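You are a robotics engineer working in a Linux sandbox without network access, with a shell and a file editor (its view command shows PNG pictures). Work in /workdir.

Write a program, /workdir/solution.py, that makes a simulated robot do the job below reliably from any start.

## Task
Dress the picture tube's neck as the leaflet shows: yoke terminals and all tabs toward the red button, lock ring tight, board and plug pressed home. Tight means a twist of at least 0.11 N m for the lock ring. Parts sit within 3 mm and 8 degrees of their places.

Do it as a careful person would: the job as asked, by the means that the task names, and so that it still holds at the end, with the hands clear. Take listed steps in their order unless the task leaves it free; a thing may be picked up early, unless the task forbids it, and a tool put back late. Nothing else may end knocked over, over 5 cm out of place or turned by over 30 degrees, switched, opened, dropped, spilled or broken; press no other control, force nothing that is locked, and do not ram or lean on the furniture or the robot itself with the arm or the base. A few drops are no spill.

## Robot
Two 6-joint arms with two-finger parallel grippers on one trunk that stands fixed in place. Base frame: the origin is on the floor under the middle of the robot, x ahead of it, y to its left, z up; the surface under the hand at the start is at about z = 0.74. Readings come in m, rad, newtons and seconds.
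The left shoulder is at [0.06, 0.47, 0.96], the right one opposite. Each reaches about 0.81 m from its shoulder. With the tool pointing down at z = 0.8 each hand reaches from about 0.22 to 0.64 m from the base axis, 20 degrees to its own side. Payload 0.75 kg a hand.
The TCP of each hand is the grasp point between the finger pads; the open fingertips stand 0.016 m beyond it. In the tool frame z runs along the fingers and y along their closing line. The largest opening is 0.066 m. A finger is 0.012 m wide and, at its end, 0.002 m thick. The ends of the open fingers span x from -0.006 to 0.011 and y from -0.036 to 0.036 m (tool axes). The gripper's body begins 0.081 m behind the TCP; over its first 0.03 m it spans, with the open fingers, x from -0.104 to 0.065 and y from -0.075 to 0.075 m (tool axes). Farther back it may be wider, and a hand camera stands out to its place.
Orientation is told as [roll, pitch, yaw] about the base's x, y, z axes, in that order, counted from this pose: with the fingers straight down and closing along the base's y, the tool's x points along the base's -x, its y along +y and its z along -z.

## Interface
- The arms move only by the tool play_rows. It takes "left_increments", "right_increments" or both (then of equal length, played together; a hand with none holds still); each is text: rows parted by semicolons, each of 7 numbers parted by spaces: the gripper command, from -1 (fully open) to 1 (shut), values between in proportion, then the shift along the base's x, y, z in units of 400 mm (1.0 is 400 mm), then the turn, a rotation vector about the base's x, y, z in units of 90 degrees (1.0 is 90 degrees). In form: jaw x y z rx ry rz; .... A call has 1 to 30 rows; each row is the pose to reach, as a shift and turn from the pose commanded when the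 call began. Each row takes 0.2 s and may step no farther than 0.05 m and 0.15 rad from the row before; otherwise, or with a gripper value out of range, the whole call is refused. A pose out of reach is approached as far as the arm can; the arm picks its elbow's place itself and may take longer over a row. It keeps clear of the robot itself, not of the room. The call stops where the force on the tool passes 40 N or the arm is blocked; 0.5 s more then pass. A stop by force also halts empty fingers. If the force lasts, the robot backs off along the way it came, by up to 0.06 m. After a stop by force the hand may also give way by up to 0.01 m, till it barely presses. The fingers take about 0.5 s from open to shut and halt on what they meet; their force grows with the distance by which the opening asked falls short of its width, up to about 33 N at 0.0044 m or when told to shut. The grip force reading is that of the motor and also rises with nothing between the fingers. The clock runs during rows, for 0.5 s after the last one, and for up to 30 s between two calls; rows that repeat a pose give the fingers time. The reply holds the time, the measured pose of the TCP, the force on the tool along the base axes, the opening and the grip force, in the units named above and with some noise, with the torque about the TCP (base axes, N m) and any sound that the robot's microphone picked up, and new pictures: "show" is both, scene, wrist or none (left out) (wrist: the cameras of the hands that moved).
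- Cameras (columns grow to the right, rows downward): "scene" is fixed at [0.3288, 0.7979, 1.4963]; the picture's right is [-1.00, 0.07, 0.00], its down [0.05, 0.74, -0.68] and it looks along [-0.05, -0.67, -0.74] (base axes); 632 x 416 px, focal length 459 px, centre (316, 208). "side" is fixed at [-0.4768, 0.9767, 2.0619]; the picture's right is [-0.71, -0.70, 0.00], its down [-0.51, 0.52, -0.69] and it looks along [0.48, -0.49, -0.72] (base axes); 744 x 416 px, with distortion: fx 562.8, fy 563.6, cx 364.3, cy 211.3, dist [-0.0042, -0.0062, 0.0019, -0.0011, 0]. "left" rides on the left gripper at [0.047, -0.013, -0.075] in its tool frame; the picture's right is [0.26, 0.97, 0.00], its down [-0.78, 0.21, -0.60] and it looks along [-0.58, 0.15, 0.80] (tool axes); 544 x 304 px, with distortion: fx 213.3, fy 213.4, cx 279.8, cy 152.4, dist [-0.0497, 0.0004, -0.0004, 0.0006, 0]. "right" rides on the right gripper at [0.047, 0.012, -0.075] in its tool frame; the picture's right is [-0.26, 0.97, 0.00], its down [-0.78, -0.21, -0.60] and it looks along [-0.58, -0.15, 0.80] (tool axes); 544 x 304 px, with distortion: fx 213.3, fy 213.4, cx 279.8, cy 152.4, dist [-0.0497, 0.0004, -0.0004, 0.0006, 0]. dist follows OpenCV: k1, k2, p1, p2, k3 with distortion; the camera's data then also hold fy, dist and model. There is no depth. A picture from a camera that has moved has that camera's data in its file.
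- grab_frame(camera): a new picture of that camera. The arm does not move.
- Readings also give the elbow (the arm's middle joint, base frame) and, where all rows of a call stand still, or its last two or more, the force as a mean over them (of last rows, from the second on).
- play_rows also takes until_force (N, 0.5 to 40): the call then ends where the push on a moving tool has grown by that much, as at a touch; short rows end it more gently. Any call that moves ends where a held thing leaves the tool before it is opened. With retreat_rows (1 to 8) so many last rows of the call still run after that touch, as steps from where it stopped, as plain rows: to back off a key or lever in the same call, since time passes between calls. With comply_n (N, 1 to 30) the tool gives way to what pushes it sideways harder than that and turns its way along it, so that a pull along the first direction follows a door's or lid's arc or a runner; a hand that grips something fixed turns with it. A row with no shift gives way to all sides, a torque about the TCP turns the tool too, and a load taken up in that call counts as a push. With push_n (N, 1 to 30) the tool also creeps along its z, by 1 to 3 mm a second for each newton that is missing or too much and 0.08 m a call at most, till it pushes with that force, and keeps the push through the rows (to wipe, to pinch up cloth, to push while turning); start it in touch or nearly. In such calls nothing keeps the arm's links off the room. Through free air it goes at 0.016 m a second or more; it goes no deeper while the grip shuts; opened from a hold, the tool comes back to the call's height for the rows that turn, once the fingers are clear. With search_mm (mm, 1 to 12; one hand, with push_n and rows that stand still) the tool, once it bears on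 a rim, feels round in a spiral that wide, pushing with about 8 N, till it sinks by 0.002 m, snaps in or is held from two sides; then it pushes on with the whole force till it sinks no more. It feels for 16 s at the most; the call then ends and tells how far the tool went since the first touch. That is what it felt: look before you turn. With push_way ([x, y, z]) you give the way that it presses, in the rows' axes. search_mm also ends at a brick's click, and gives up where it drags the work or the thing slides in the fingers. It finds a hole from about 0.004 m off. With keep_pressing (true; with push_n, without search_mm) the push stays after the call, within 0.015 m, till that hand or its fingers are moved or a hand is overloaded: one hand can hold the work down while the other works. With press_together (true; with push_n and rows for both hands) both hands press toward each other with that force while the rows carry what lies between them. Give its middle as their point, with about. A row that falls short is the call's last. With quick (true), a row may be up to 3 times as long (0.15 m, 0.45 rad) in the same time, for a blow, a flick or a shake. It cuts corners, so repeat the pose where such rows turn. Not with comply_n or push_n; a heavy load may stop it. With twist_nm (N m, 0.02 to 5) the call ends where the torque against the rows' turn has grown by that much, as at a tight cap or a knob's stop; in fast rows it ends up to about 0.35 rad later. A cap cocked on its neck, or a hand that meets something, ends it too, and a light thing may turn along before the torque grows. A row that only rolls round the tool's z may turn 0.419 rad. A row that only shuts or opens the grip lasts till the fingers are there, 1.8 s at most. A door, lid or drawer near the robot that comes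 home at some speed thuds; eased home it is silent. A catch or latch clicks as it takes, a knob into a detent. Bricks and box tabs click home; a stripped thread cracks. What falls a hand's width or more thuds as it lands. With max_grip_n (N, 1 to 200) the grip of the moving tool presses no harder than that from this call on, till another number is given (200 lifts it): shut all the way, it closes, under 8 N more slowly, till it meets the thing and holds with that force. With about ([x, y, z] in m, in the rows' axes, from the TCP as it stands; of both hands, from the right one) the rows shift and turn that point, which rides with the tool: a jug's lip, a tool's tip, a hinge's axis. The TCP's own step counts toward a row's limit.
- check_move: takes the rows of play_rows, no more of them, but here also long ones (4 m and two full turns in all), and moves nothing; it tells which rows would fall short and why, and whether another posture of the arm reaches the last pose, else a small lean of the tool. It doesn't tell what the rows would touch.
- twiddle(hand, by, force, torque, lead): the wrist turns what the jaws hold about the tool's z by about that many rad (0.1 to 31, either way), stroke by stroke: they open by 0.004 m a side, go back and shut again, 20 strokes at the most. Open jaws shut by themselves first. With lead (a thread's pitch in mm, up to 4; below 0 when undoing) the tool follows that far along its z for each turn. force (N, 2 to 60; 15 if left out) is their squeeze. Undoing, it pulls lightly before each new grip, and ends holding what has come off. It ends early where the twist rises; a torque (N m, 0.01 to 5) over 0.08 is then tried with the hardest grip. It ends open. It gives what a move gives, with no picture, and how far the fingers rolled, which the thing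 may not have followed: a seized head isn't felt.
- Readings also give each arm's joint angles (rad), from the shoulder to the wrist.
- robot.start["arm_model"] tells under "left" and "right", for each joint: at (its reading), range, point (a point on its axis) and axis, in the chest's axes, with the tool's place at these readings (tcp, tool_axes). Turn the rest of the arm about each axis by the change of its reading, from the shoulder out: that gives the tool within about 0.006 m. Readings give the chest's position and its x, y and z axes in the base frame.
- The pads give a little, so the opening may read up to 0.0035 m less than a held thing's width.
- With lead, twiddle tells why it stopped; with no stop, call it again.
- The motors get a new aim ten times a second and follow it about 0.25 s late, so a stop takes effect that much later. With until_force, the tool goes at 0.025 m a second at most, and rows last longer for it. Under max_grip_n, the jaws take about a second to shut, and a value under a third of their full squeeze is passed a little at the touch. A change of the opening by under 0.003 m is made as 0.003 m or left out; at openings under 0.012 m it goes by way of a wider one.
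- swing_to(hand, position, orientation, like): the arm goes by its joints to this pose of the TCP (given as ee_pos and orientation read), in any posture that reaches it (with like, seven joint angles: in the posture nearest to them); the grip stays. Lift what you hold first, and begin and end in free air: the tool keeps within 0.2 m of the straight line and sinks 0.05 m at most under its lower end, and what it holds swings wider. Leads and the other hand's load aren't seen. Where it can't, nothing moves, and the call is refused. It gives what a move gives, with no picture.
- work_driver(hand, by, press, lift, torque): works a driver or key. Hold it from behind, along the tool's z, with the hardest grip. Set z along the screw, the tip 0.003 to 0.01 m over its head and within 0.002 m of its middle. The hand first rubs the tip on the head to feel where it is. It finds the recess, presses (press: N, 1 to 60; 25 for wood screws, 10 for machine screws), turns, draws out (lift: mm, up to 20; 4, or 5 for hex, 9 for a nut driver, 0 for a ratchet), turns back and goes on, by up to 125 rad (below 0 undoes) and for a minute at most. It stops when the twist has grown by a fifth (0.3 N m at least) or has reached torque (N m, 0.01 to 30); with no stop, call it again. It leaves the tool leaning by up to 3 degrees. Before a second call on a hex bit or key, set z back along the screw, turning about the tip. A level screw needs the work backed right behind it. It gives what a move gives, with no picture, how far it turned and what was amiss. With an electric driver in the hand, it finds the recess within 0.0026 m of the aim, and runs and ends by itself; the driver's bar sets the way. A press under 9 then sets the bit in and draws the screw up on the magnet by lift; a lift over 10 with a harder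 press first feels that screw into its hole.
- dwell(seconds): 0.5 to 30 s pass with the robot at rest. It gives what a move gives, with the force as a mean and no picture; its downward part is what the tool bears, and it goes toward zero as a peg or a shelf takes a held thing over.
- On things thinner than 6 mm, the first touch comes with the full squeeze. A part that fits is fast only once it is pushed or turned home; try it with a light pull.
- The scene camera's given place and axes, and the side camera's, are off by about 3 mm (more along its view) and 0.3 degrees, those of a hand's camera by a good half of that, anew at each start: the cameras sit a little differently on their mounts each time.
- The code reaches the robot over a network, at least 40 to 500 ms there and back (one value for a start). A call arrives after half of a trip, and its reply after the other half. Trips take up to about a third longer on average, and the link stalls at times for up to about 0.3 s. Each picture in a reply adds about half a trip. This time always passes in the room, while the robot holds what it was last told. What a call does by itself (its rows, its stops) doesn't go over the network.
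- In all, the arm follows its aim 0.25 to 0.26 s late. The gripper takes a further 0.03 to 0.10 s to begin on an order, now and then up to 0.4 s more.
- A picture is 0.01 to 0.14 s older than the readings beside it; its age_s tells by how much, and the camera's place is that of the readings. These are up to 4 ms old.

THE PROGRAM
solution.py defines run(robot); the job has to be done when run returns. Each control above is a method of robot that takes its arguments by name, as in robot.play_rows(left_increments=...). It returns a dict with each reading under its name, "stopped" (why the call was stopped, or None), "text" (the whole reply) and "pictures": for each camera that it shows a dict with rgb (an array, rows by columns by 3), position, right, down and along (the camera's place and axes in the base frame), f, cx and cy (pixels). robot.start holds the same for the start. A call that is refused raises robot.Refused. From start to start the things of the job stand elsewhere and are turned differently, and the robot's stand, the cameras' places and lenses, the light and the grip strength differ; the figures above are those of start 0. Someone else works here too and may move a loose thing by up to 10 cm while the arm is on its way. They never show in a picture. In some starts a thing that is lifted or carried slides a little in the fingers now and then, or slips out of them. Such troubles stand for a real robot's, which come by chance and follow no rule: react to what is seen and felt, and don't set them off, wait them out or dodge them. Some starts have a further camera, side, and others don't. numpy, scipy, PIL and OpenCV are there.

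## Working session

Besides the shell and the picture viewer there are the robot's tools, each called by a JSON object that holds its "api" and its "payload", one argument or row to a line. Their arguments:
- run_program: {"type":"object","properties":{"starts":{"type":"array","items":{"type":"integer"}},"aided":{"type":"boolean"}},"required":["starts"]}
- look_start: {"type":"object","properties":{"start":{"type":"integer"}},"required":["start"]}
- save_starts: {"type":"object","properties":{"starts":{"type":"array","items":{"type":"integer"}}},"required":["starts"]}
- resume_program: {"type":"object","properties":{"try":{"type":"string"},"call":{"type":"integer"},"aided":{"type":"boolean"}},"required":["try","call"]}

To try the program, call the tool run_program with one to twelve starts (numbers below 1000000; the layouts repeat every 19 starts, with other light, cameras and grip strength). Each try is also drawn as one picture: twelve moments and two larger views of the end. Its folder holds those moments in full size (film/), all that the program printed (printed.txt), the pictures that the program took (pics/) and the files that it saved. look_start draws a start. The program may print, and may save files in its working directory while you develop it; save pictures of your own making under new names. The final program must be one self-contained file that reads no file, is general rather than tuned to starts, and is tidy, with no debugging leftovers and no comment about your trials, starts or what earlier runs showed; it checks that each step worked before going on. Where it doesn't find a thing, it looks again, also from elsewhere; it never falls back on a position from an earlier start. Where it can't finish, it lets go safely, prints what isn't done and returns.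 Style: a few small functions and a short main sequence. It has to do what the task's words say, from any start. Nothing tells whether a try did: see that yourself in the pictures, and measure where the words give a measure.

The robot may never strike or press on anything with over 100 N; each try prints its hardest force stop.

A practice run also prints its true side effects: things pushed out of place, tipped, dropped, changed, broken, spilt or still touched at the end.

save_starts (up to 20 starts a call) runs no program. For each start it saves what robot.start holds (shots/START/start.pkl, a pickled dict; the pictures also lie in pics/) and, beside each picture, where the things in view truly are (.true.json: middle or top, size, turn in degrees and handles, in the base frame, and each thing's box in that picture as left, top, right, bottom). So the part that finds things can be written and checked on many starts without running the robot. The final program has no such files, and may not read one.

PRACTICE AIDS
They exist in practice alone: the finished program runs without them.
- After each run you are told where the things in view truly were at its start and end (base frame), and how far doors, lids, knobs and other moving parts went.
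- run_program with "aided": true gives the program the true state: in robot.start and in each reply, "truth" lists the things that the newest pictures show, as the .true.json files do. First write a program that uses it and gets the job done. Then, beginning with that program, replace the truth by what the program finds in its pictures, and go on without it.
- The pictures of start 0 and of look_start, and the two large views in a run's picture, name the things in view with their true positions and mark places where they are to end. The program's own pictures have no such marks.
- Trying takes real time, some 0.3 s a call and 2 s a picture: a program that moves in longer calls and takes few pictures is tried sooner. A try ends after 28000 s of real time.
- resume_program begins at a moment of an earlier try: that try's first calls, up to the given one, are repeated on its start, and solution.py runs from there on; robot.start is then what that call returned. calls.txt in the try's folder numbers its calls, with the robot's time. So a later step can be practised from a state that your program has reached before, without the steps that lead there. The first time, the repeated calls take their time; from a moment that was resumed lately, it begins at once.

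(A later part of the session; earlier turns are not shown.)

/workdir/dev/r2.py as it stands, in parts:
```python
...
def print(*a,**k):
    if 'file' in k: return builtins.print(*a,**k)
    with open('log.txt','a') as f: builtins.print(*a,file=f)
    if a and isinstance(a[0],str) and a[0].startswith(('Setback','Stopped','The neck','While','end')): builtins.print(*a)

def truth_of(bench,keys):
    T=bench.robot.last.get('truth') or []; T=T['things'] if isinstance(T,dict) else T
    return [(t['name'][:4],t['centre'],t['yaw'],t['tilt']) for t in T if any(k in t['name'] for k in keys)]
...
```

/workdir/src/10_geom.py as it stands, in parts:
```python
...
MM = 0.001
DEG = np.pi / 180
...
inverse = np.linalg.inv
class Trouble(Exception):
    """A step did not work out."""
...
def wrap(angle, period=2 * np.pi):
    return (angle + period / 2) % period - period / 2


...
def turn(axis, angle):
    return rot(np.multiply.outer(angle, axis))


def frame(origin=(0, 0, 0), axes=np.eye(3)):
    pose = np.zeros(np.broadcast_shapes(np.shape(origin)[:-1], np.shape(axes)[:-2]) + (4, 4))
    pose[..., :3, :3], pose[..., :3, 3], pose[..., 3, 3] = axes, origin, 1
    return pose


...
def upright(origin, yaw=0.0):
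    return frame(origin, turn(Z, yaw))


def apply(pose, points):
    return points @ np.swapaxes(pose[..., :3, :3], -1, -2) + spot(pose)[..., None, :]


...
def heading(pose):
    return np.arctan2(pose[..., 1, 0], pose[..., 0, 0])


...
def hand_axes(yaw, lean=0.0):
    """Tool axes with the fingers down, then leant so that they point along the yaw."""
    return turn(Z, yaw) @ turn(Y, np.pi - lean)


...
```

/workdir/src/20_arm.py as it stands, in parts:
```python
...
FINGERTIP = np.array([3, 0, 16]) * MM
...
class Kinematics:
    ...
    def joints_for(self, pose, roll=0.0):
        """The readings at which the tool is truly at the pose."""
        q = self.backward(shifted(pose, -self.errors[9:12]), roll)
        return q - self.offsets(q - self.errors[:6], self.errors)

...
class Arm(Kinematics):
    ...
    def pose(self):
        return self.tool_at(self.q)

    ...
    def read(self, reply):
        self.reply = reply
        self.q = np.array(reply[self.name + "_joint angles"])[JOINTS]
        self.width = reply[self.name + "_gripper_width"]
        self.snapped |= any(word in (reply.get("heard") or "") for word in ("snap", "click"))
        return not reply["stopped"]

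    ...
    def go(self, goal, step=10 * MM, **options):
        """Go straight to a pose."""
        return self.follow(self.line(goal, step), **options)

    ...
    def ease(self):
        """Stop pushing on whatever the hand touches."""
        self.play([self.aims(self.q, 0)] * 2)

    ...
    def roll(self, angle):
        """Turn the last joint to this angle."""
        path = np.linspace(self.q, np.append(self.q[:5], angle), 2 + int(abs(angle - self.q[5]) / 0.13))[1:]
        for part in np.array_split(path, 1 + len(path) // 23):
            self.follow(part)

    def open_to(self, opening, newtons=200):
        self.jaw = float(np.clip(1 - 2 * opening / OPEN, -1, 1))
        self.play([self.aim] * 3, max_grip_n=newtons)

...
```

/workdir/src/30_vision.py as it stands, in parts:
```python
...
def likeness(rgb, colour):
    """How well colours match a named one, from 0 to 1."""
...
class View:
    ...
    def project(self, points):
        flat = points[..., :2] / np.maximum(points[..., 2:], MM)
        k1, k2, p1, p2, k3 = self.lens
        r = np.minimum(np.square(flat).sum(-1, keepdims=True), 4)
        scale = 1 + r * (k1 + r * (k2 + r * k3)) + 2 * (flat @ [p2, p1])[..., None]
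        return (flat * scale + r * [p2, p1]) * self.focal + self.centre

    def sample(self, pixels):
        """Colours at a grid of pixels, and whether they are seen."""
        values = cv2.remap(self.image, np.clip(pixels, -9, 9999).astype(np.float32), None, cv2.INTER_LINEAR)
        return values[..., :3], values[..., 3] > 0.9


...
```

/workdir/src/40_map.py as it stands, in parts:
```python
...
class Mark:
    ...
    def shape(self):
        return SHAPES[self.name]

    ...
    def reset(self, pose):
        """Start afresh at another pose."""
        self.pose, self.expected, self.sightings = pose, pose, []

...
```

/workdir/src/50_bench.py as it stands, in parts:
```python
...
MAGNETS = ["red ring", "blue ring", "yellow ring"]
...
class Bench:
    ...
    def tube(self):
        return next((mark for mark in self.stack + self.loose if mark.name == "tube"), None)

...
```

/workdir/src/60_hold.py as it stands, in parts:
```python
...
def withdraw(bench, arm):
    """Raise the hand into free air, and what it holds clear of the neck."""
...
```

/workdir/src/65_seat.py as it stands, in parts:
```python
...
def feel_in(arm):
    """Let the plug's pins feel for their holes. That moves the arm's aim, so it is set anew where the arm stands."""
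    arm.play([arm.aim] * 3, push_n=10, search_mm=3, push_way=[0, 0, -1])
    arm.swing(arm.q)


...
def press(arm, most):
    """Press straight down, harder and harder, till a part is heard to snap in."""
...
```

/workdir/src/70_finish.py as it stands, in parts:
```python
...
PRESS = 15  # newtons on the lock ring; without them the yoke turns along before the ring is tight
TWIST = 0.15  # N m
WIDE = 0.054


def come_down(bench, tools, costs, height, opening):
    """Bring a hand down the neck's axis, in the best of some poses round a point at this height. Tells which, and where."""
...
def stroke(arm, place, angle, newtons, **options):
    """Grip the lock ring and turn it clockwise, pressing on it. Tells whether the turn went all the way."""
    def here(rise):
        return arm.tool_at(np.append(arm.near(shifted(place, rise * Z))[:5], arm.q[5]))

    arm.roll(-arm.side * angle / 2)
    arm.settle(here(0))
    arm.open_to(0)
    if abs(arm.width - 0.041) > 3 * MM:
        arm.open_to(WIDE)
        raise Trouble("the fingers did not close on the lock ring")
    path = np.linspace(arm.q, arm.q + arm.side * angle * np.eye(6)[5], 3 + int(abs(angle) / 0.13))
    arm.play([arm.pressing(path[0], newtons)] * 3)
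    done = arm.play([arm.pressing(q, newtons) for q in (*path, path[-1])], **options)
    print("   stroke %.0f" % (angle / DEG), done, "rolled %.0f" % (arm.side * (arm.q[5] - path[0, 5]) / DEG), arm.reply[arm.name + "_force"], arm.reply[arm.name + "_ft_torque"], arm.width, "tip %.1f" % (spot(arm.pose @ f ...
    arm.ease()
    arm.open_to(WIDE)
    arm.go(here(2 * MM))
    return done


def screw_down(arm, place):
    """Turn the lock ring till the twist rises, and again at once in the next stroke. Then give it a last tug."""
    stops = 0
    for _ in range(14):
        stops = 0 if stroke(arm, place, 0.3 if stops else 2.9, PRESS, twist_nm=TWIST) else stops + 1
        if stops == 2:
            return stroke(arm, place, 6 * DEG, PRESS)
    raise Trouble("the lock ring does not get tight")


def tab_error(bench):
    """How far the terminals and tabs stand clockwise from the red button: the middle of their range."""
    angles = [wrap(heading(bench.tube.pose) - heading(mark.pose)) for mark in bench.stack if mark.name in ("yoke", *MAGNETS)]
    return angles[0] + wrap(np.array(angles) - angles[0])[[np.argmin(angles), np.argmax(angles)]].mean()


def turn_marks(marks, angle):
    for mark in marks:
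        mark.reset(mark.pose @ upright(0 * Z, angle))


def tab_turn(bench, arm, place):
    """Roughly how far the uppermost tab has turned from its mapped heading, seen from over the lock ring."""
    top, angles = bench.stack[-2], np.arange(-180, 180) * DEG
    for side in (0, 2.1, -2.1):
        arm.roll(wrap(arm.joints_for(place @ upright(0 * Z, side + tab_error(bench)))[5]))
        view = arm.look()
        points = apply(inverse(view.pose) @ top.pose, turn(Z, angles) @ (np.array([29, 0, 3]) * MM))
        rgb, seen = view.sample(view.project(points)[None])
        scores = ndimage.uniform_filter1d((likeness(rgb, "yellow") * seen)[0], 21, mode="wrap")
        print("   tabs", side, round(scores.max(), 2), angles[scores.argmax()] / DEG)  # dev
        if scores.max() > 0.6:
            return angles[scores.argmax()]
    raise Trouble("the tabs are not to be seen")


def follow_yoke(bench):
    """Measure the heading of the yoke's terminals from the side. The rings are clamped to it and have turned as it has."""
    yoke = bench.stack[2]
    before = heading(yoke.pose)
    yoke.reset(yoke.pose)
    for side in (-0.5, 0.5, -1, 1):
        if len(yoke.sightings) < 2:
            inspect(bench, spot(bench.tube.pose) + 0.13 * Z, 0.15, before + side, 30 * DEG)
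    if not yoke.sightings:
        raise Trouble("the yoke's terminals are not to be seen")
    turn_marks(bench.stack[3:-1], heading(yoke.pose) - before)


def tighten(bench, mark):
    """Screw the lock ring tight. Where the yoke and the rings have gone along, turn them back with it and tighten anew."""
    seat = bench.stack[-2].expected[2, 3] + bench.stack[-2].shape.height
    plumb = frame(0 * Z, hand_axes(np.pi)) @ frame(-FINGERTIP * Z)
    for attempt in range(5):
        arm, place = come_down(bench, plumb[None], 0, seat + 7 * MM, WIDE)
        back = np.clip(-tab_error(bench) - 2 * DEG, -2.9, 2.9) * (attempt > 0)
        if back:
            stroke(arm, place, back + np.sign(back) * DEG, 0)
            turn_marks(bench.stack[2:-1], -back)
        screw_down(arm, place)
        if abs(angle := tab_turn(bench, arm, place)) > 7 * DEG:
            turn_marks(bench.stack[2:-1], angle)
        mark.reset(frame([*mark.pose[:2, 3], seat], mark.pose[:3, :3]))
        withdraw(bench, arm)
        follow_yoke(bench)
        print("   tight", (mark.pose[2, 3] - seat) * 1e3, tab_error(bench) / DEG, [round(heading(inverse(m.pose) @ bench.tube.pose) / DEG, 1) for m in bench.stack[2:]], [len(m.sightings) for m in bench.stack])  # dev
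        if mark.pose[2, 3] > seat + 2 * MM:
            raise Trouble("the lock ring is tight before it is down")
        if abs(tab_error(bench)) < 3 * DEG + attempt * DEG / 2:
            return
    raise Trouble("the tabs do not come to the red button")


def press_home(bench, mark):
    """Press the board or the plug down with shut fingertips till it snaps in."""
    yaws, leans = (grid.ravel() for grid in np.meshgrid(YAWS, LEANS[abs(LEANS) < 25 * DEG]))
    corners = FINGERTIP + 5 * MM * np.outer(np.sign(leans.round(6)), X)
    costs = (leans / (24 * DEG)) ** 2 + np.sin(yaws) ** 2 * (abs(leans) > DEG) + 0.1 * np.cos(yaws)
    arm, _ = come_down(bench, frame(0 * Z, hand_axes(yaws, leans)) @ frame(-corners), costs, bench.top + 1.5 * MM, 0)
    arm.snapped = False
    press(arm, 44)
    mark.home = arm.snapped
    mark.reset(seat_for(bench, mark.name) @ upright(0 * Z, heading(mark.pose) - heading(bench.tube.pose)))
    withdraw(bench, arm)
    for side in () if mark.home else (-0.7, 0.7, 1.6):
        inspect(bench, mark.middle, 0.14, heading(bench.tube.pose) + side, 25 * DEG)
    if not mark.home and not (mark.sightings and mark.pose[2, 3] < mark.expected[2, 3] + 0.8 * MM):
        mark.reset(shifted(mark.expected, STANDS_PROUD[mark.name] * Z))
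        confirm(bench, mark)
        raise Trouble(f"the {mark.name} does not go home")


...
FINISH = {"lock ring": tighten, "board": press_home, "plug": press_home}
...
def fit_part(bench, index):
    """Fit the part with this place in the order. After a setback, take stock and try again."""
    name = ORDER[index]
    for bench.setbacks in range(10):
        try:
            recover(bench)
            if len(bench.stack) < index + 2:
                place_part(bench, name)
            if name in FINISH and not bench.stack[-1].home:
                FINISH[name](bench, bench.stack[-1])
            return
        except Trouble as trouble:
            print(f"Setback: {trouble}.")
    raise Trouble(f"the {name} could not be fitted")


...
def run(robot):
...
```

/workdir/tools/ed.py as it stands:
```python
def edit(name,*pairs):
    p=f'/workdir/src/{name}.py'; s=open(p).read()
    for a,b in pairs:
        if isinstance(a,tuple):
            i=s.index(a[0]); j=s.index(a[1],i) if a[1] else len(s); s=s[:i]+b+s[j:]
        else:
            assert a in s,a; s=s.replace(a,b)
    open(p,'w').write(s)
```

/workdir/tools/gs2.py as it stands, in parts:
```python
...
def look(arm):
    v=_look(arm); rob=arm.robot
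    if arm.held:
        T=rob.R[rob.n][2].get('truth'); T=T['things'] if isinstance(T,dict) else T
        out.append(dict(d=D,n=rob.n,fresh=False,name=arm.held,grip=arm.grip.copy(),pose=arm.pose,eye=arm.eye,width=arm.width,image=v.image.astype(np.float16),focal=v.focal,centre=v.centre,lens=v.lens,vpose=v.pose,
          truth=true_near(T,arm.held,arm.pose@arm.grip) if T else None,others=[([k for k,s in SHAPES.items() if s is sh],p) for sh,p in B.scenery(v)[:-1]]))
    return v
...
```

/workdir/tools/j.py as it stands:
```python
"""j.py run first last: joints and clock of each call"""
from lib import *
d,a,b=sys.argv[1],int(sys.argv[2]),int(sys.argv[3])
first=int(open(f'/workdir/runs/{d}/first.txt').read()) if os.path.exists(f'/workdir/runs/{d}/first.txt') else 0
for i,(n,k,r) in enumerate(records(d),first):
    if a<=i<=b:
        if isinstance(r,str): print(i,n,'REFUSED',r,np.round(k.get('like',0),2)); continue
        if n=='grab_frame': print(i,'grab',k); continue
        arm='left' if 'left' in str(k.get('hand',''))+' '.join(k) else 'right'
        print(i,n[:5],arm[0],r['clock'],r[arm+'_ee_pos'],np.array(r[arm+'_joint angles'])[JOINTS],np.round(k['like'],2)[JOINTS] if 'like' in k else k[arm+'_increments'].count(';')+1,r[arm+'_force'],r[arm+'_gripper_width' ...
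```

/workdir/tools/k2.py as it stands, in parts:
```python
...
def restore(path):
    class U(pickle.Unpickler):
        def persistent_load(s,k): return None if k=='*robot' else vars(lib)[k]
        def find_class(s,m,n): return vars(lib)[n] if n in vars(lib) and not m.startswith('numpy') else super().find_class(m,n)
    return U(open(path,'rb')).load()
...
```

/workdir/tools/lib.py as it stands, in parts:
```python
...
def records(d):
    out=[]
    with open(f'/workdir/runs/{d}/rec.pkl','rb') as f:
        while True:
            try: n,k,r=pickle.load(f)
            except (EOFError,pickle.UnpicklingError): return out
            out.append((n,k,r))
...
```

```bash
cd /workdir; cut -c1-230 runs/050_start107/log.txt | grep -v -E "text:|STOP" | head -120
```

```text
== checkpoint 463 lock ring cpu 1
lock ring right cost 0.00 lean 8 True [ 0.72  0.47  1.99 -0.17  0.76  1.92] cpu 1 843.1
   mark [ 0.04 -0.11 -0.04 -0.23 -0.09  0.  ] True 0.87
   mark [ 0.07 -0.04 -0.01  0.01 -0.02  0.  ] True 0.82
   width 0.0408 0.041 30.1 [-0.33  0.49 -0.69  0.02 -0.05 -0.44]
   grip [0.92] 1 0.92 [-0.08  0.14 -0.98 -0.19  1.22  0.31] 0.0408
   grip [0.89 0.87] 2 0.87 [ 0. -0.  0. -0.  0. -0.] 0.0408
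   miss [-0.44 -1.01 -1.01  0.04  0.18  0.01] shift [ 0.21 -0.62  0.68]
   miss [ 0.03  0.24 -1.    0.12  0.01  0.04] shift [ 0.22 -0.21  0.57]
   entered [-0.26  0.15 -7.41  0.96  0.39 -0.68] share 0.95 tipped 1.4 [5.3, 4.9, 0.6]
   down [-0.25  0.32  2.64 -0.06  0.13 -0.02] -2.2 [-1.5, -0.6, -1.2]
   seated [ 0.14 -0.65  0.5 ] tilt 2.2 spin 0.0 [0.58 0.59]
   stroke 166 True rolled 166 [-1.3, -2.7, 12.5] [0.23, -0.09, 0.1] 0.0398 tip 899.9 [('defl', [0.372, -0.1, 0.867], -89.0, 0), ('lock', [0.375, -0.1, 0.903], 118.0, 0)]
   stroke 166 True rolled 166 [3.7, 1.3, 12.2] [0.17, -0.14, 0.16] 0.0408 tip 899.1 [('defl', [0.372, -0.1, 0.867], -90.0, 0), ('lock', [0.375, -0.1, 0.902], -48.0, 0)]
   stroke 166 True rolled 166 [-1.5, -3.4, 11.7] [0.14, -0.21, 0.09] 0.0394 tip 898.4 [('defl', [0.372, -0.1, 0.867], -90.0, 0), ('lock', [0.375, -0.1, 0.901], 145.0, 0)]
   stroke 166 True rolled 166 [4.1, 3.3, 13.9] [-0.06, 0.0, 0.13] 0.0408 tip 899.1 [('defl', [0.372, -0.1, 0.867], -90.0, 0), ('lock', [0.375, -0.1, 0.9], -20.0, 0)]
   stroke 166 True rolled 166 [-0.9, 0.0, 11.2] [0.13, -0.14, 0.12] 0.0394 tip 899.0 [('defl', [0.372, -0.1, 0.867], -91.0, 0), ('lock', [0.375, -0.1, 0.899], 174.0, 0)]
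   stroke 166 True rolled 166 [0.7, 0.2, 12.2] [0.25, -0.13, 0.11] 0.0408 tip 898.4 [('defl', [0.372, -0.1, 0.867], -91.0, 0), ('lock', [0.375, -0.1, 0.898], 9.0, 0)]
   stroke 166 False rolled 102 [2.0, 2.8, 2.9] [-0.09, -0.04, -0.22] 0.0394 tip 899.5 [('defl', [0.372, -0.1, 0.867], -91.0, 0), ('lock', [0.375, -0.1, 0.898], -92.0, 0)]
   stroke 17 False rolled 2 [1.1, 1.9, 0.9] [-0.01, 0.0, -0.16] 0.0398 tip 899.4 [('defl', [0.372, -0.1, 0.867], -90.0, 0), ('lock', [0.375, -0.1, 0.898], -94.0, 0)]
   stroke 6 True rolled 4 [-2.3, -3.2, 14.1] [0.09, -0.15, 0.34] 0.0398 tip 900.8 [('defl', [0.372, -0.1, 0.867], -93.0, 0), ('lock', [0.375, -0.1, 0.898], -99.0, 0)]
   tabs 0 0.97 -8.0
   tight 0.0 4.759582918070758 [np.float64(3.4), np.float64(5.5), np.float64(3.1), np.float64(4.9), np.float64(6.4), np.float64(3.3), np.float64(-85.0), np.float64(4.6), np.float64(4.2), np.float64(-0.1)] [17, 2, 2, 0, 0, 0, 0, 0,
   stroke -8 True rolled -7 [0.6, 2.2, 3.7] [0.07, -0.13, -0.29] 0.0405 tip 898.8 [('defl', [0.372, -0.101, 0.867], -87.0, 0), ('lock', [0.375, -0.101, 0.898], -92.0, 0)]
   stroke 166 True rolled 166 [3.4, 1.7, 11.9] [0.02, 0.02, 0.22] 0.0398 tip 896.9 [('defl', [0.376, -0.098, 0.867], 125.0, 0), ('lock', [0.374, -0.1, 0.898], 116.0, 0)]
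   stroke 166 False rolled 4 [2.1, 2.4, 0.1] [-0.07, 0.09, -0.15] 0.0405 tip 898.9 [('defl', [0.377, -0.098, 0.867], 123.0, 0), ('lock', [0.375, -0.099, 0.898], 114.0, 0)]
   stroke 17 False rolled 3 [0.8, 1.8, 0.8] [-0.04, -0.01, -0.16] 0.0394 tip 898.4 [('defl', [0.377, -0.099, 0.867], 123.0, 0), ('lock', [0.374, -0.1, 0.898], 113.0, 0)]
   stroke 6 True rolled 5 [-1.1, -3.1, 13.4] [-0.19, -0.08, 0.41] 0.0398 tip 899.9 [('defl', [0.377, -0.099, 0.867], 119.0, 0), ('lock', [0.374, -0.1, 0.898], 109.0, 0)]
   tabs 0 0.0 -180.0
   tabs 2.1 0.95 -160.0
   tight -0.451661380915902 153.42563236717137 [np.float64(151.7), np.float64(154.2), np.float64(151.8), np.float64(153.6), np.float64(155.1), np.float64(152.0), np.float64(63.7), np.float64(153.3), np.float64(152.9), np.float64(-
   stroke -156 True rolled -156 [-4.6, -4.4, 2.7] [0.16, -0.09, -0.19] 0.0405 tip 900.3 [('defl', [0.372, -0.1, 0.867], -86.0, 0), ('lock', [0.375, -0.1, 0.898], -95.0, 0)]
   stroke 166 False rolled 9 [0.1, 1.0, 0.0] [0.02, 0.01, -0.2] 0.0408 tip 897.9 [('defl', [0.372, -0.1, 0.867], -93.0, 0), ('lock', [0.375, -0.1, 0.898], -102.0, 0)]
   stroke 17 False rolled 7 [1.8, 3.2, 0.5] [-0.1, 0.01, -0.15] 0.0398 tip 897.5 [('defl', [0.372, -0.1, 0.867], -92.0, 0), ('lock', [0.375, -0.1, 0.898], -101.0, 0)]
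   stroke 6 True rolled 5 [-2.6, -2.7, 12.0] [0.15, -0.12, 0.36] 0.0394 tip 899.1 [('defl', [0.372, -0.1, 0.867], -94.0, 0), ('lock', [0.375, -0.1, 0.898], -103.0, 0)]
   tabs 0 0.91 -13.0
   tight 1.1102230246251565e-13 5.9309893505097255 [np.float64(4.1), np.float64(6.8), np.float64(4.5), np.float64(6.3), np.float64(7.8), np.float64(4.7), np.float64(-83.6), np.float64(6.0), np.float64(5.6), np.float64(0.1)] [17, 2
   stroke -9 True rolled -8 [3.6, 4.8, 5.4] [-0.19, 0.05, -0.18] 0.0398 tip 899.9 [('defl', [0.372, -0.1, 0.867], -88.0, 0), ('lock', [0.375, -0.1, 0.898], -97.0, 0)]
   stroke 166 False rolled 3 [2.5, 2.4, 0.4] [-0.07, 0.01, -0.13] 0.0408 tip 898.2 [('defl', [0.372, -0.101, 0.867], -90.0, 0), ('lock', [0.375, -0.101, 0.898], -99.0, 0)]
   stroke 17 False rolled 4 [1.1, 2.4, 1.0] [0.01, -0.01, -0.14] 0.0394 tip 898.8 [('defl', [0.372, -0.1, 0.867], -89.0, 0), ('lock', [0.375, -0.1, 0.898], -98.0, 0)]
   stroke 6 True rolled 5 [-0.1, -0.5, 15.3] [-0.01, -0.02, 0.37] 0.0394 tip 899.4 [('defl', [0.372, -0.1, 0.867], -93.0, 0), ('lock', [0.374, -0.1, 0.898], -103.0, 0)]
   tabs 0 0.89 -13.0
   tight 1.1102230246251565e-13 4.804787069493775 [np.float64(2.9), np.float64(5.8), np.float64(3.4), np.float64(5.2), np.float64(6.7), np.float64(3.6), np.float64(-84.7), np.float64(4.9), np.float64(4.5), np.float64(0.1)] [17, 2,
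   stroke -8 True rolled -7 [-1.9, -1.3, 5.1] [0.07, 0.0, -0.22] 0.0398 tip 899.3 [('defl', [0.372, -0.1, 0.867], -88.0, 0), ('lock', [0.375, -0.1, 0.898], -97.0, 0)]
   stroke 166 False rolled 5 [2.1, 3.0, 2.1] [-0.14, 0.08, -0.18] 0.0408 tip 899.0 [('defl', [0.373, -0.099, 0.867], -92.0, 0), ('lock', [0.375, -0.099, 0.898], -101.0, 0)]
   stroke 17 False rolled 7 [2.0, 2.3, 1.6] [-0.1, -0.03, -0.19] 0.0394 tip 898.3 [('defl', [0.373, -0.099, 0.867], -92.0, 0), ('lock', [0.375, -0.099, 0.898], -102.0, 0)]
   stroke 6 True rolled 5 [1.3, 2.3, 16.2] [-0.12, 0.12, 0.3] 0.0394 tip 898.4 [('defl', [0.373, -0.099, 0.867], -94.0, 0), ('lock', [0.375, -0.099, 0.898], -103.0, 0)]
   tabs 0 0.89 -16.0
   tight 0.0 6.901986115818518 [np.float64(4.8), np.float64(8.0), np.float64(5.7), np.float64(7.5), np.float64(9.0), np.float64(5.9), np.float64(-82.4), np.float64(7.2), np.float64(6.8), np.float64(0.1)] [17, 2, 2, 0, 0, 0, 0, 0, 
Setback: the tabs do not come to the red button.
   stroke 166 False rolled 20 [2.5, 1.7, 1.1] [-0.03, 0.02, -0.23] 0.0401 tip 899.6 [('defl', [0.373, -0.099, 0.867], -113.0, 0), ('lock', [0.375, -0.099, 0.898], -123.0, 0)]
   stroke 17 False rolled 1 [2.2, 2.7, 1.8] [-0.08, 0.05, -0.18] 0.0394 tip 897.9 [('defl', [0.373, -0.099, 0.867], -113.0, 0), ('lock', [0.375, -0.1, 0.898], -124.0, 0)]
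   stroke 6 True rolled 5 [-3.3, -5.0, 14.1] [0.13, -0.13, 0.36] 0.0401 tip 897.9 [('defl', [0.373, -0.099, 0.867], -118.0, 0), ('lock', [0.375, -0.1, 0.898], -129.0, 0)]
   tabs 0 0.95 -29.000000000000004
   tight -2.252092025375796 30.95960314177319 [np.float64(28.6), np.float64(32.4), np.float64(30.1), np.float64(31.9), np.float64(33.4), np.float64(30.2), np.float64(-58.0), np.float64(31.6), np.float64(31.2), np.float64(0.9)] [17
   stroke -34 True rolled -33 [0.4, 1.9, 5.8] [-0.09, -0.16, -0.19] 0.0405 tip 900.1 [('defl', [0.373, -0.101, 0.867], -85.0, 0), ('lock', [0.375, -0.101, 0.898], -96.0, 0)]
   stroke 166 False rolled 74 [2.0, 2.7, 0.8] [-0.06, 0.0, -0.17] 0.0398 tip 894.7 [('defl', [0.373, -0.098, 0.867], -141.0, 0), ('lock', [0.375, -0.1, 0.898], -153.0, 0)]
   stroke 17 False rolled 2 [1.6, 1.9, 0.8] [-0.03, 0.03, -0.17] 0.0394 tip 898.5 [('defl', [0.373, -0.098, 0.867], -142.0, 0), ('lock', [0.375, -0.1, 0.898], -154.0, 0)]
   stroke 6 True rolled 5 [-3.0, -3.4, 14.4] [0.1, -0.16, 0.45] 0.0401 tip 899.5 [('defl', [0.373, -0.098, 0.867], -146.0, 0), ('lock', [0.375, -0.1, 0.898], -158.0, 0)]
   tabs 0 0.99 -63.0
   tight 1.1102230246251565e-13 58.8778057539127 [np.float64(56.3), np.float64(60.5), np.float64(58.2), np.float64(60.0), np.float64(61.5), np.float64(58.4), np.float64(-29.9), np.float64(59.7), np.float64(59.3), np.float64(0.8)] 
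   stroke -62 True rolled -61 [-2.8, -0.6, 2.8] [0.08, -0.04, -0.22] 0.0398 tip 897.6 [('defl', [0.373, -0.101, 0.867], -91.0, 0), ('lock', [0.375, -0.101, 0.898], -102.0, 0)]
   stroke 166 False rolled 3 [2.1, 1.7, 0.8] [0.01, 0.05, -0.17] 0.0401 tip 898.0 [('defl', [0.373, -0.1, 0.867], -95.0, 0), ('lock', [0.376, -0.1, 0.898], -107.0, 0)]
   stroke 17 False rolled 3 [1.1, 1.9, 0.3] [-0.03, 0.0, -0.12] 0.0401 tip 897.0 [('defl', [0.373, -0.1, 0.867], -91.0, 0), ('lock', [0.376, -0.1, 0.898], -103.0, 0)]
   stroke 6 True rolled 5 [-1.5, -2.8, 13.7] [-0.11, 0.0, 0.33] 0.0394 tip 898.5 [('defl', [0.373, -0.1, 0.867], -92.0, 0), ('lock', [0.375, -0.1, 0.898], -104.0, 0)]
   tabs 0 0.88 -16.0
   tight 0.0 6.77159668184053 [np.float64(4.3), np.float64(8.3), np.float64(5.9), np.float64(7.7), np.float64(9.2), np.float64(6.1), np.float64(-82.2), np.float64(7.4), np.float64(7.0), np.float64(0.7)] [17, 2, 2, 0, 0, 0, 0, 0, 0
   stroke -9 True rolled -8 [-5.0, -4.4, 3.2] [0.13, -0.08, -0.22] 0.0398 tip 899.0 [('defl', [0.373, -0.1, 0.867], -85.0, 0), ('lock', [0.375, -0.099, 0.898], -97.0, 0)]
   stroke 166 False rolled 2 [2.7, 2.5, 0.3] [-0.05, 0.0, -0.19] 0.0408 tip 898.0 [('defl', [0.373, -0.1, 0.867], -85.0, 0), ('lock', [0.375, -0.099, 0.898], -97.0, 0)]
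   stroke 17 False rolled 4 [1.5, 0.5, -0.2] [-0.01, -0.02, -0.12] 0.0394 tip 897.8 [('defl', [0.373, -0.1, 0.867], -85.0, 0), ('lock', [0.376, -0.1, 0.898], -97.0, 0)]
   stroke 6 True rolled 5 [4.9, 3.0, 15.7] [-0.18, 0.01, 0.41] 0.0398 tip 897.5 [('defl', [0.372, -0.1, 0.867], -90.0, 0), ('lock', [0.375, -0.1, 0.898], -102.0, 0)]
   tabs 0 0.89 -11.0
   tight 0.0 3.9880911320297 [np.float64(0.8), np.float64(6.3), np.float64(3.9), np.float64(5.7), np.float64(7.2), np.float64(4.1), np.float64(-84.2), np.float64(5.4), np.float64(5.0), np.float64(0.7)] [17, 2, 2, 0, 0, 0, 0, 0, 0,
== checkpoint 1146 board cpu 53
   pads [np.float64(1.47), np.float64(-0.55)]
   examined board [ 437.56 -296.99  748.31] slant 0 [np.float64(0.74), np.float64(0.76), np.float64(0.76)]
board right cost 0.00 lean 8 True [ 0.43  0.46  1.93 -0.04  0.66  0.38] cpu 72 2011.6
   mark [-0.17 -0.03 -0.11  0.02  0.51 -0.08] True 0.78
   mark [-0.01 -0.02 -0.27  0.01 -0.1  -0.04] True 0.73
   width 0.019 0.02 30.0 [0.42 0.03 0.04 0.2  0.07 0.09]
   grip [0.81] 1 0.81 [ 0.1   0.27 -0.04  0.17  0.71 -0.56] 0.019
   grip [0.78] 1 0.78 [-0.52 -0.24  0.11 -0.14 -1.57  0.48] 0.019
   miss [ 0.61 -1.88 -0.38 -0.07 -1.15 -0.54] shift [ 0.85 -0.32  0.32]
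   grip [0.79] 1 0.79 [-0.1  -0.08  0.37 -0.07 -0.31  0.02] 0.019
   miss [-0.15 -0.56  0.72  0.08 -0.27 -0.15] shift [ 0.58 -0.35  0.26]
   miss [ 0.46 -0.35 -1.82 -0.07 -0.04 -0.19] shift [ 0.72 -0.14  0.9 ]
   miss [-0.23 -0.36  1.6   0.01  0.05 -0.16] shift [ 0.71 -0.24  0.4 ]
   miss [ 0.12 -0.19 -0.09  0.06  0.08 -0.21] shift [ 1.05 -0.42  0.24]
   entered [ 1.62 -0.88 -6.38 -0.06 -1.19  0.22] share 0.81 tipped 0.8 [4.3, 5.2, 1.8]
   down [ 1.03 -0.67  0.87  0.07 -0.22 -0.1 ] -16.9 [5.5, 6.3, 2.7]
   press 8 [4.0, 3.9, 13.2] [-0.04 -0.64 -0.38] False
   press 12 [-1.1, -1.3, 11.3] [ 0.15 -0.56 -0.66] False
   press 16 [-4.7, -5.6, 12.9] [ 0.21 -0.5  -0.74] False
   press 20 [2.8, 1.9, 18.9] [ 0.31 -0.39 -0.37] False
   press 24 [-3.3, -2.7, 18.3] [ 0.04 -0.68 -1.32] True
== checkpoint 1203 plug cpu 75
plug right cost 1.00 lean 98 True [ 0.44  0.21  2.51  0.12  0.58 -2.87] cpu 76 2101.5
   mark [ 0.15 -0.04  0.07  0.07  1.22  0.2 ] True 0.83
   mark [ 0.01 -0.04  0.02  0.04 -0.   -0.01] True 0.81
   width 0.019 0.02 30.9 [-1.24  0.36  0.19 -0.07 -0.49  0.36]
   grip [0.72] 1 0.72 [-0.32 -0.37  2.5  -0.3   0.05 -0.2 ] 0.019
REFUSED swing_to it found no way there; nothing moved
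REFUSED swing_to it found no way there; nothing moved
Setback: the right arm cannot swing on from here.
REFUSED swing_to it found no way there; nothing moved
REFUSED swing_to it found no way there; nothing moved
   grip [0.48 0.19 0.21 0.58 0.3 ] 5 0.58 [-2.37 -0.29  4.71 -0.17 -0.24 -0.21] 0.019
   miss [ 0.76  1.36 -0.46 -0.16 -0.12  0.31] shift [-0. -0. -0.]
   grip [0.49 0.2  0.19 0.59 0.24] 5 0.59 [-2.18 -0.46  4.6  -0.18 -0.17 -0.25] 0.019
   miss [ 0.18 -0.53  0.72 -0.24 -0.13  0.27] shift [-0. -0. -0.]
   miss [ 0.34  0.36  0.54  0.07 -0.04  0.01] shift [-0. -0. -0.]
   entered [-0.39  0.39 -7.92  1.62 -1.64  0.69] share 1.0 tipped 0.2 [-0.1, -0.8, 1.0]
The neck is dressed.
end cpu 123 clock 1306 calls 1248 wall 1173
```

```bash
cd /workdir/tools; cat > ang.py <<'EOF'
"""ang.py run...: true angles of yoke, rings and lock ring whenever they change, from the lock ring on"""
from lib import *
for d in sys.argv[1:]:
    first=int(open(f'/workdir/runs/{d}/first.txt').read()) if os.path.exists(f'/workdir/runs/{d}/first.txt') else 0
    last=None; print(d); k=0
    for i,(n,kw,r) in enumerate(records(d),first):
        if isinstance(r,str) or not r.get('truth'): continue
        T=r['truth']; T=T['things'] if isinstance(T,dict) else T
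        lock=[t for t in T if 'lock' in t['name'] and t['centre'][2]>.89 and t['centre'][2]<.906]
        M=sorted([t for t in T if 'magnet' in t['name'] and t['centre'][2]>.85],key=lambda t:t['centre'][2]); y=[t for t in T if 'yoke' in t['name']]
        if lock and y and len(M)==6 and 'twist_nm' in kw or lock and y and len(M)==6 and n=='play_rows' and abs((r.get('right_ft_torque') or [0,0,0])[2])+abs(r['left_ft_torque'][2])>.25:
            row=[int(-t['yaw']-90) for t in y+M]
            if row!=last and k<14: print('  ',i,row,'lock',int(wrap(-lock[0]['yaw']-90-row[0],360)),'twist' if 'twist_nm' in kw else '',bool(r['stopped'])); k+=1
            last=row
EOF
python3 ang.py 050_start107 048_start101 048_start100 048_start105
```

```text
050_start107
   519 [-1, 3, 3, 3, 0, 0, -2] lock 153 twist False
   527 [0, 4, 4, 4, 0, 0, -1] lock -42 twist False
   554 [0, 4, 4, 4, 1, 1, 0] lock -70 twist False
   566 [1, 5, 5, 5, 1, 1, 0] lock 95 twist False
   587 [1, 5, 5, 6, 2, 3, 2] lock 1 twist True
   599 [0, 4, 4, 5, 1, 2, 1] lock 4 twist True
   606 [3, 7, 7, 8, 5, 6, 5] lock 6  False
   637 [-3, 1, 1, 2, -2, -1, -2] lock 5  False
   645 [-215, -211, -211, -209, -212, -210, -211] lock 9 twist False
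   658 [-213, -209, -209, -207, -210, -208, -209] lock 9 twist True
   672 [-213, -209, -209, -207, -210, -207, -208] lock 10 twist True
   682 [-209, -205, -205, -203, -206, -203, -204] lock 10  False
   734 [3, 7, 7, 9, 6, 8, 7] lock 9 twist True
   744 [2, 6, 6, 8, 5, 7, 7] lock 9 twist True
048_start101
   549 [0, 2, 2, 2, 0, 0, 0] lock -63 twist False
   560 [0, 3, 3, 3, 1, 1, 1] lock 103 twist False
   576 [0, 2, 2, 2, 0, 0, 0] lock -93 twist False
   590 [1, 4, 3, 3, 2, 1, 1] lock 72 twist False
   603 [1, 4, 3, 3, 2, 2, 2] lock -124 twist False
   614 [1, 4, 4, 4, 2, 2, 2] lock 43 twist False
   630 [0, 3, 2, 2, 1, 1, 1] lock 158 twist True
   645 [2, 4, 4, 4, 2, 3, 3] lock 158  False
   661 [1, 3, 3, 3, 1, 2, 2] lock 159 twist True
   677 [-2, 0, 0, 0, -2, -2, -4] lock 159  False
   688 [-2, 1, 0, 0, -2, -2, -4] lock 161 twist True
   698 [0, 2, 2, 2, 0, 0, -1] lock 161  False
   710 [8, 10, 10, 10, 8, 9, 7] lock 161 twist True
   732 [-6, -4, -4, -4, -6, -5, -7] lock 161  False
048_start100
   492 [0, 0, 0, 1, 0, -1, 0] lock -37 twist False
   514 [-1, -1, -1, -1, -2, -4, -2] lock -66 twist False
   523 [-1, -1, -1, -1, -2, -3, -2] lock 101 twist False
   536 [0, 0, -1, -1, -2, -3, -1] lock -97 twist False
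   550 [0, 0, 0, 0, -1, -2, -1] lock 69 twist False
   564 [-1, -1, -1, -1, -2, -2, 0] lock 179 twist True
   577 [4, 4, 4, 4, 3, 3, 5] lock -179  False
   589 [2, 2, 2, 2, 1, 1, 3] lock -178 twist True
   607 [-36, -36, -36, -36, -37, -36, -36] lock -176  False
   620 [-33, -33, -33, -33, -33, -33, -32] lock -175 twist True
   636 [-30, -30, -29, -30, -30, -29, -29] lock -174  False
   646 [-27, -27, -27, -27, -28, -27, -27] lock -175 twist True
   657 [-20, -20, -20, -20, -20, -19, -19] lock -174  False
   666 [-2, -2, -2, -2, -2, -1, 0] lock -173  False
048_start105
   561 [-1, -1, -1, -1, 2, 0, 0] lock 112 twist False
   570 [0, 0, 0, -1, 2, 0, 0] lock -83 twist False
   596 [0, 0, 0, -1, 2, 1, 1] lock -112 twist False
   612 [1, 1, 0, 0, 3, -6, -76] lock 53 twist False
   628 [1, 1, 1, 1, 3, -6, -76] lock -141 twist False
   644 [1, 1, 1, 0, 3, -5, -75] lock -34 twist True
   654 [6, 6, 6, 6, 8, 0, -70] lock -30  False
   667 [61, 61, 61, 61, 64, 57, -13] lock -27  False
   683 [64, 64, 64, 64, 67, 60, -10] lock -27  False
   716 [65, 65, 65, 65, 68, 61, -9] lock -27  False
   761 [72, 72, 72, 72, 75, 68, -1] lock -26  False
```

```bash
cd /workdir/tools; cat > ang2.py <<'EOF'
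"""ang2.py run...: true angles of tube, yoke and rings at each checkpoint, and what the program believed"""
from lib import *
import re
for d in sys.argv[1:]:
    R=records(d); print(d)
    log=open(f'/workdir/runs/{d}/log.txt').read()
    for m in re.finditer(r'== checkpoint (\d+) (.*) cpu',log):
        n=int(m[1])
        if m[2] in('cushion','yoke','plug'): continue
        T=R[n][2].get('truth'); T=T['things'] if isinstance(T,dict) else T
        M=sorted([t for t in T if 'magnet' in t['name'] and t['centre'][2]>.85],key=lambda t:t['centre'][2]); y=[t for t in T if 'picture tube' in t['name']]+[t for t in T if 'yoke' in t['name']]
        b=restore(f'/workdir/runs/{d}/cp_{n}.pkl',None)
        print('  ',n,[int(-t['yaw']-90) for t in y+M],np.array([wrap(heading(b.tube.pose)-heading(k.pose))/DEG for k in b.stack if k.name in('yoke',*MAGNETS)]).round(1))
EOF
python3 ang2.py 048_start107 048_start101 048_start100 048_start105
```

```text
048_start107
   138 [0, -5] [-4.]
   176 [0, -4, 0] [-4.1  0.3]
   215 [0, -3, 2, 0] [-3.9  0.6 -0.5]
   249 [0, -1, 3, 2] [-3.6  0.7 -1.8]
   283 [0, -1, 4, 2, 1] [-3.6  0.7 -1.8  1.6]
   355 [0, -1, 4, 2, 2, -1] [-1.9  0.5 -1.7  1.4 -1.4]
   393 [0, -1, 3, 2, 2, -2] [-2.   0.4 -1.9  1.3 -1.8]
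   430 [0, -1, 3, 3, 3, -1, -1] [-1.7  0.4 -1.8  1.4 -1.7 -0.6]
   463 [0, 0, 4, 4, 4, 0, 0, -1] [-1.5  0.4 -1.9  1.4 -1.7 -0.4 -1. ]
048_start101
   141 [0, 0] [-0.8]
   175 [0, 0, 1] [0.2 2.1]
   219 [0, 0, 1, 0] [-0.3  1.5  0. ]
   251 [0, 0, 1, 0] [-0.3  1.5  0.1]
   294 [0, 0, 2, 1, 0] [-0.3  1.4  0.   3.1]
   348 [0, 0, 2, 2, 2, 0] [-0.4  1.3 -0.   2.9 -1.3]
   393 [0, 0, 2, 1, 1, 0] [-0.5  1.4 -0.   2.9 -0.1]
   435 [0, -1, 1, 1, 1, 0, 0] [-0.6  1.3 -0.   2.9 -0.2 -0.9]
   473 [0, 0, 2, 2, 2, 0, 0, 0] [-0.9  1.3 -0.1  2.7 -0.3 -0.6  0. ]
   1142 [0, -3, -1, -1, -1, -3, -2, -7] [-2.2  0.1 -2.3 -0.7 -2.5 -1.6 -2.4]
048_start100
   131 [0, 0] [0.2]
   167 [0, 0, -1] [-0.5 -1. ]
   201 [0, 0, 0, 0] [-0.6 -1.  -0.2]
   238 [0, 0, 0, 0] [-0.5 -1.  -0.2]
   271 [0, 0, 0, 0, 1] [-0.3 -1.  -0.1  0.9]
   319 [0, 0, 0, 0, 1, 0] [-0.3 -1.1 -0.3  0.7 -0. ]
   355 [0, 0, 0, 0, 1, 0] [-0.2 -1.3 -0.4  0.7 -0. ]
   392 [0, 0, 0, 0, 1, 0, -2] [-0.  -1.1 -0.3  0.9  0.2 -1.5]
   423 [0, 0, 0, 0, 1, 0, -2, 0] [ 0.1 -1.1 -0.3  0.9  0.2 -1.4 -0.2]
   757 [0, -2, -2, -2, -2, -2, -1, -1] [-2.2 -2.5 -0.6 -3.  -0.1 -0.1 -0.2]
048_start105
   209 [0, -1] [-0.8]
   254 [0, 0, 0] [ 0.1 -0. ]
   294 [0, 1, 1, 1] [ 0.1 -0.1  0.8]
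   332 [0, 0, 0, 0] [-0.1 -0.2  1. ]
   378 [0, 1, 1, 1, 1] [ 0.3 -0.3  1.   0.3]
   414 [0, 0, 0, 0, 0, 3] [ 0.1 -0.4  0.8  0.5  1.2]
   445 [0, -1, -1, -1, -1, 2] [-0.2 -0.4  0.8  0.4  0.8]
   476 [0, 0, 0, 0, -1, 2, -1] [ 0.  -0.4  0.8  0.5  0.9 -0.9]
   507 [0, 0, 0, 0, -1, 2, 0, 0] [-0.1 -0.3  0.8  0.5  0.9 -1.   0.1]
   774 [0, 72, 72, 72, 72, 75, 68, -1] [-0.6 -1.1  0.1 -8.4  0.2  7.9 -0.4]
```

```bash
cd /workdir; cat > /tmp/e5.py <<'EOF'
exec(open('/workdir/tools/ed.py').read())
edit('65_seat',('search_mm=3','search_mm=4'))
edit('70_finish',
 ('''pressing on it. Tells whether the turn went all the way."""''','''pressing on it. Tells the twist read at the end, or None after a stop."""'''),
 ('''    arm.ease()
    arm.open_to(WIDE)
    arm.go(here(2 * MM))
    return done
''','''    twist = arm.reply[arm.name + "_ft_torque"][2] if done else None
    arm.ease()
    arm.open_to(WIDE)
    arm.go(here(2 * MM))
    return twist
'''),
 (('def screw_down','def tab_error'),'''def screw_down(arm, place):
    """Turn the lock ring till the twist rises. A last tug has to read clearly more than the friction of turning it."""
    running = []
    for _ in range(14):
        if (twist := stroke(arm, place, 2.9, PRESS, twist_nm=TWIST)) is not None:
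            running.append(twist)
        elif any((stroke(arm, place, 7 * DEG, PRESS) or 0) > np.median(running[:5] or TWIST) + TWIST for _ in range(3)):
            return
    raise Trouble("the lock ring does not get tight")


'''),
 ('''    return angles[0] + wrap(np.array(angles) - angles[0])[[np.argmin(angles), np.argmax(angles)]].mean()''',
  '''    beside = wrap(np.array(angles) - angles[0])
    return angles[0] + (beside.min() + beside.max()) / 2'''),
 (('def tab_turn','def follow_yoke'),'''def follow_tab(bench, arm, place):
    """From over the lock ring, find the uppermost tab by its colour. If it has gone far, so has all under it."""
    top, angles = bench.stack[-2], np.arange(-180, 180) * DEG
    for side in (0, 2.1, -2.1):
        arm.roll(wrap(arm.joints_for(place @ upright(0 * Z, side + tab_error(bench)))[5]))
        view = arm.look()
        points = apply(inverse(view.pose) @ top.pose, turn(Z, angles) @ (np.array([29, 0, 3]) * MM))
        rgb, seen = view.sample(view.project(points)[None])
        scores = ndimage.uniform_filter1d((likeness(rgb, "yellow") * seen)[0], 21, mode="wrap")
        print("   tabs", side, round(scores.max(), 2), angles[scores.argmax()] / DEG)  # dev
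        if scores.max() > 0.6:
            angle = angles[scores.argmax()]
            return turn_marks(bench.stack[2:-1], angle * (abs(angle) > 12 * DEG))
    raise Trouble("the tabs are not to be seen")


'''),
 (('def tighten','def press_home'),'''def tighten(bench, mark):
    """Screw the lock ring tight. Where the yoke and the rings have gone along, turn them back by it, with no press."""
    seat = bench.stack[-2].expected[2, 3] + bench.stack[-2].shape.height
    plumb = frame(0 * Z, hand_axes(np.pi)) @ frame(-FINGERTIP * Z)
    for attempt in range(6):
        arm, place = come_down(bench, plumb[None], 0, seat + 7 * MM, WIDE)
        if mark.home:
            back = np.clip(-tab_error(bench), -2.8, 2.8)
            stroke(arm, place, back + np.sign(back) * LOST_MOTION, 0)
            turn_marks(bench.stack[2:-1], -back)
        else:
            screw_down(arm, place)
            mark.reset(frame([*mark.pose[:2, 3], seat], mark.pose[:3, :3]))
            mark.home = True
        follow_tab(bench, arm, place)
        withdraw(bench, arm)
        follow_yoke(bench)
        print("   tight", (mark.pose[2, 3] - seat) * 1e3, tab_error(bench) / DEG, np.array([heading(inverse(m.pose) @ bench.tube.pose) / DEG for m in bench.stack[2:]]), [len(m.sightings) for m in bench.stack], truth_of(bench, ["yoke"]))  # dev
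        mark.home = mark.pose[2, 3] < seat + 3 * MM
        if mark.home and abs(tab_error(bench)) < (2 + attempt / 2) * DEG:
            return
    raise Trouble("the lock ring is not down, or the tabs do not come to the red button")


'''),
 ('''WIDE = 0.054
''','''LOST_MOTION = 2 * DEG
WIDE = 0.054
'''),
 ('''    arm, _ = come_down(bench, frame''','''    if mark.home:
        return
    arm, _ = come_down(bench, frame'''),
 ('if name in FINISH and not bench.stack[-1].home:','if name in FINISH:'))
edit('70_finish',('''    yaws, leans = (grid''','''    if mark.home:
        return
    yaws, leans = (grid'''),('''    if mark.home:
        return
    arm, _ = come''','''    arm, _ = come'''))
EOF
python3 /tmp/e5.py; cd tools; python3 j.py 050_start107 1222 1240
```

```text
1222 swing_to REFUSED it found no way there; nothing moved [ 0.73 -0.13  0.    2.23  0.64 -0.22 -1.87]
1223 swing_to REFUSED it found no way there; nothing moved [ 1.12  0.02  0.    1.94  1.29 -1.48 -0.64]
1224 swing r 2160.1 [0.4332, -0.1987, 1.0332] [ 0.68 -0.13  2.25  0.65 -0.2  -1.89] [ 0.68 -0.13  2.23  0.64 -0.21 -1.88] [-4.1, -5.5, 0.3] 0.019  
1225 swing_to REFUSED it found no way there; nothing moved [ 1.12  0.02  0.    1.94  1.29 -1.48 -0.64]
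1226 play_ r 2165.5 [0.4499, -0.1793, 1.1073] [ 0.83 -0.07  2.15  0.88 -0.63 -1.47] 23 [2.1, 2.0, -2.4] 0.019  
1227 play_ r 2170.7 [0.4364, -0.1879, 1.1599] [ 0.98 -0.03  2.05  1.09 -1.06 -1.04] 23 [1.5, 2.1, -0.3] 0.019  
1228 play_ r 2175.8 [0.3994, -0.2132, 1.1785] [ 1.11  0.02  1.97  1.29 -1.47 -0.64] 22 [-0.7, -0.3, -1.9] 0.019  
1229 swing r 2177.3 [0.373, -0.1093, 0.9687] [ 1.27  0.52  1.97  1.29 -1.47 -0.65] [ 1.27  0.52  1.96  1.29 -1.47 -0.65] [-1.5, -5.7, 2.7] 0.019  
1230 play_ r 2178.8 [0.3745, -0.1079, 0.963] [ 1.26  0.54  1.96  1.29 -1.48 -0.63] 4 [0.6, 4.2, -1.9] 0.019  
1231 grab {'camera': 'right'}
1232 play_ r 2180.9 [0.3734, -0.1097, 0.9639] [ 1.27  0.53  1.97  1.29 -1.47 -0.63] 4 [0.3, -0.5, -0.2] 0.019  
1233 grab {'camera': 'right'}
1234 play_ r 2183.1 [0.3739, -0.1092, 0.9606] [ 1.27  0.55  1.96  1.3  -1.48 -0.62] 4 [-0.6, -1.3, 0.7] 0.019  
1235 play_ r 2184.6 [0.3741, -0.1085, 0.9593] [ 1.27  0.55  1.96  1.3  -1.48 -0.62] 4 [-0.1, 1.0, -0.8] 0.019  
1236 grab {'camera': 'right'}
1237 play_ r 2196.7 [0.3731, -0.1098, 0.9488] [ 1.27  0.59  1.96  1.28 -1.51 -0.55] 3 [0.7, 0.9, -1.7] 0.019 stopped in row 3 (right hand): it sank and bears again, or i snap
1238 swing r 2197.6 [0.3731, -0.1098, 0.9488] [ 1.27  0.59  1.96  1.28 -1.51 -0.55] [ 1.27  0.57  1.96  1.27 -1.51 -0.55] [-0.1, -0.8, 1.0] 0.019  
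1239 grab {'camera': 'right'}
1240 play_ r 2199.2 [0.3731, -0.1097, 0.9488] [ 1.27  0.59  1.96  1.28 -1.51 -0.55] 2 [-0.8, -1.2, -1.6] 0.019  
```

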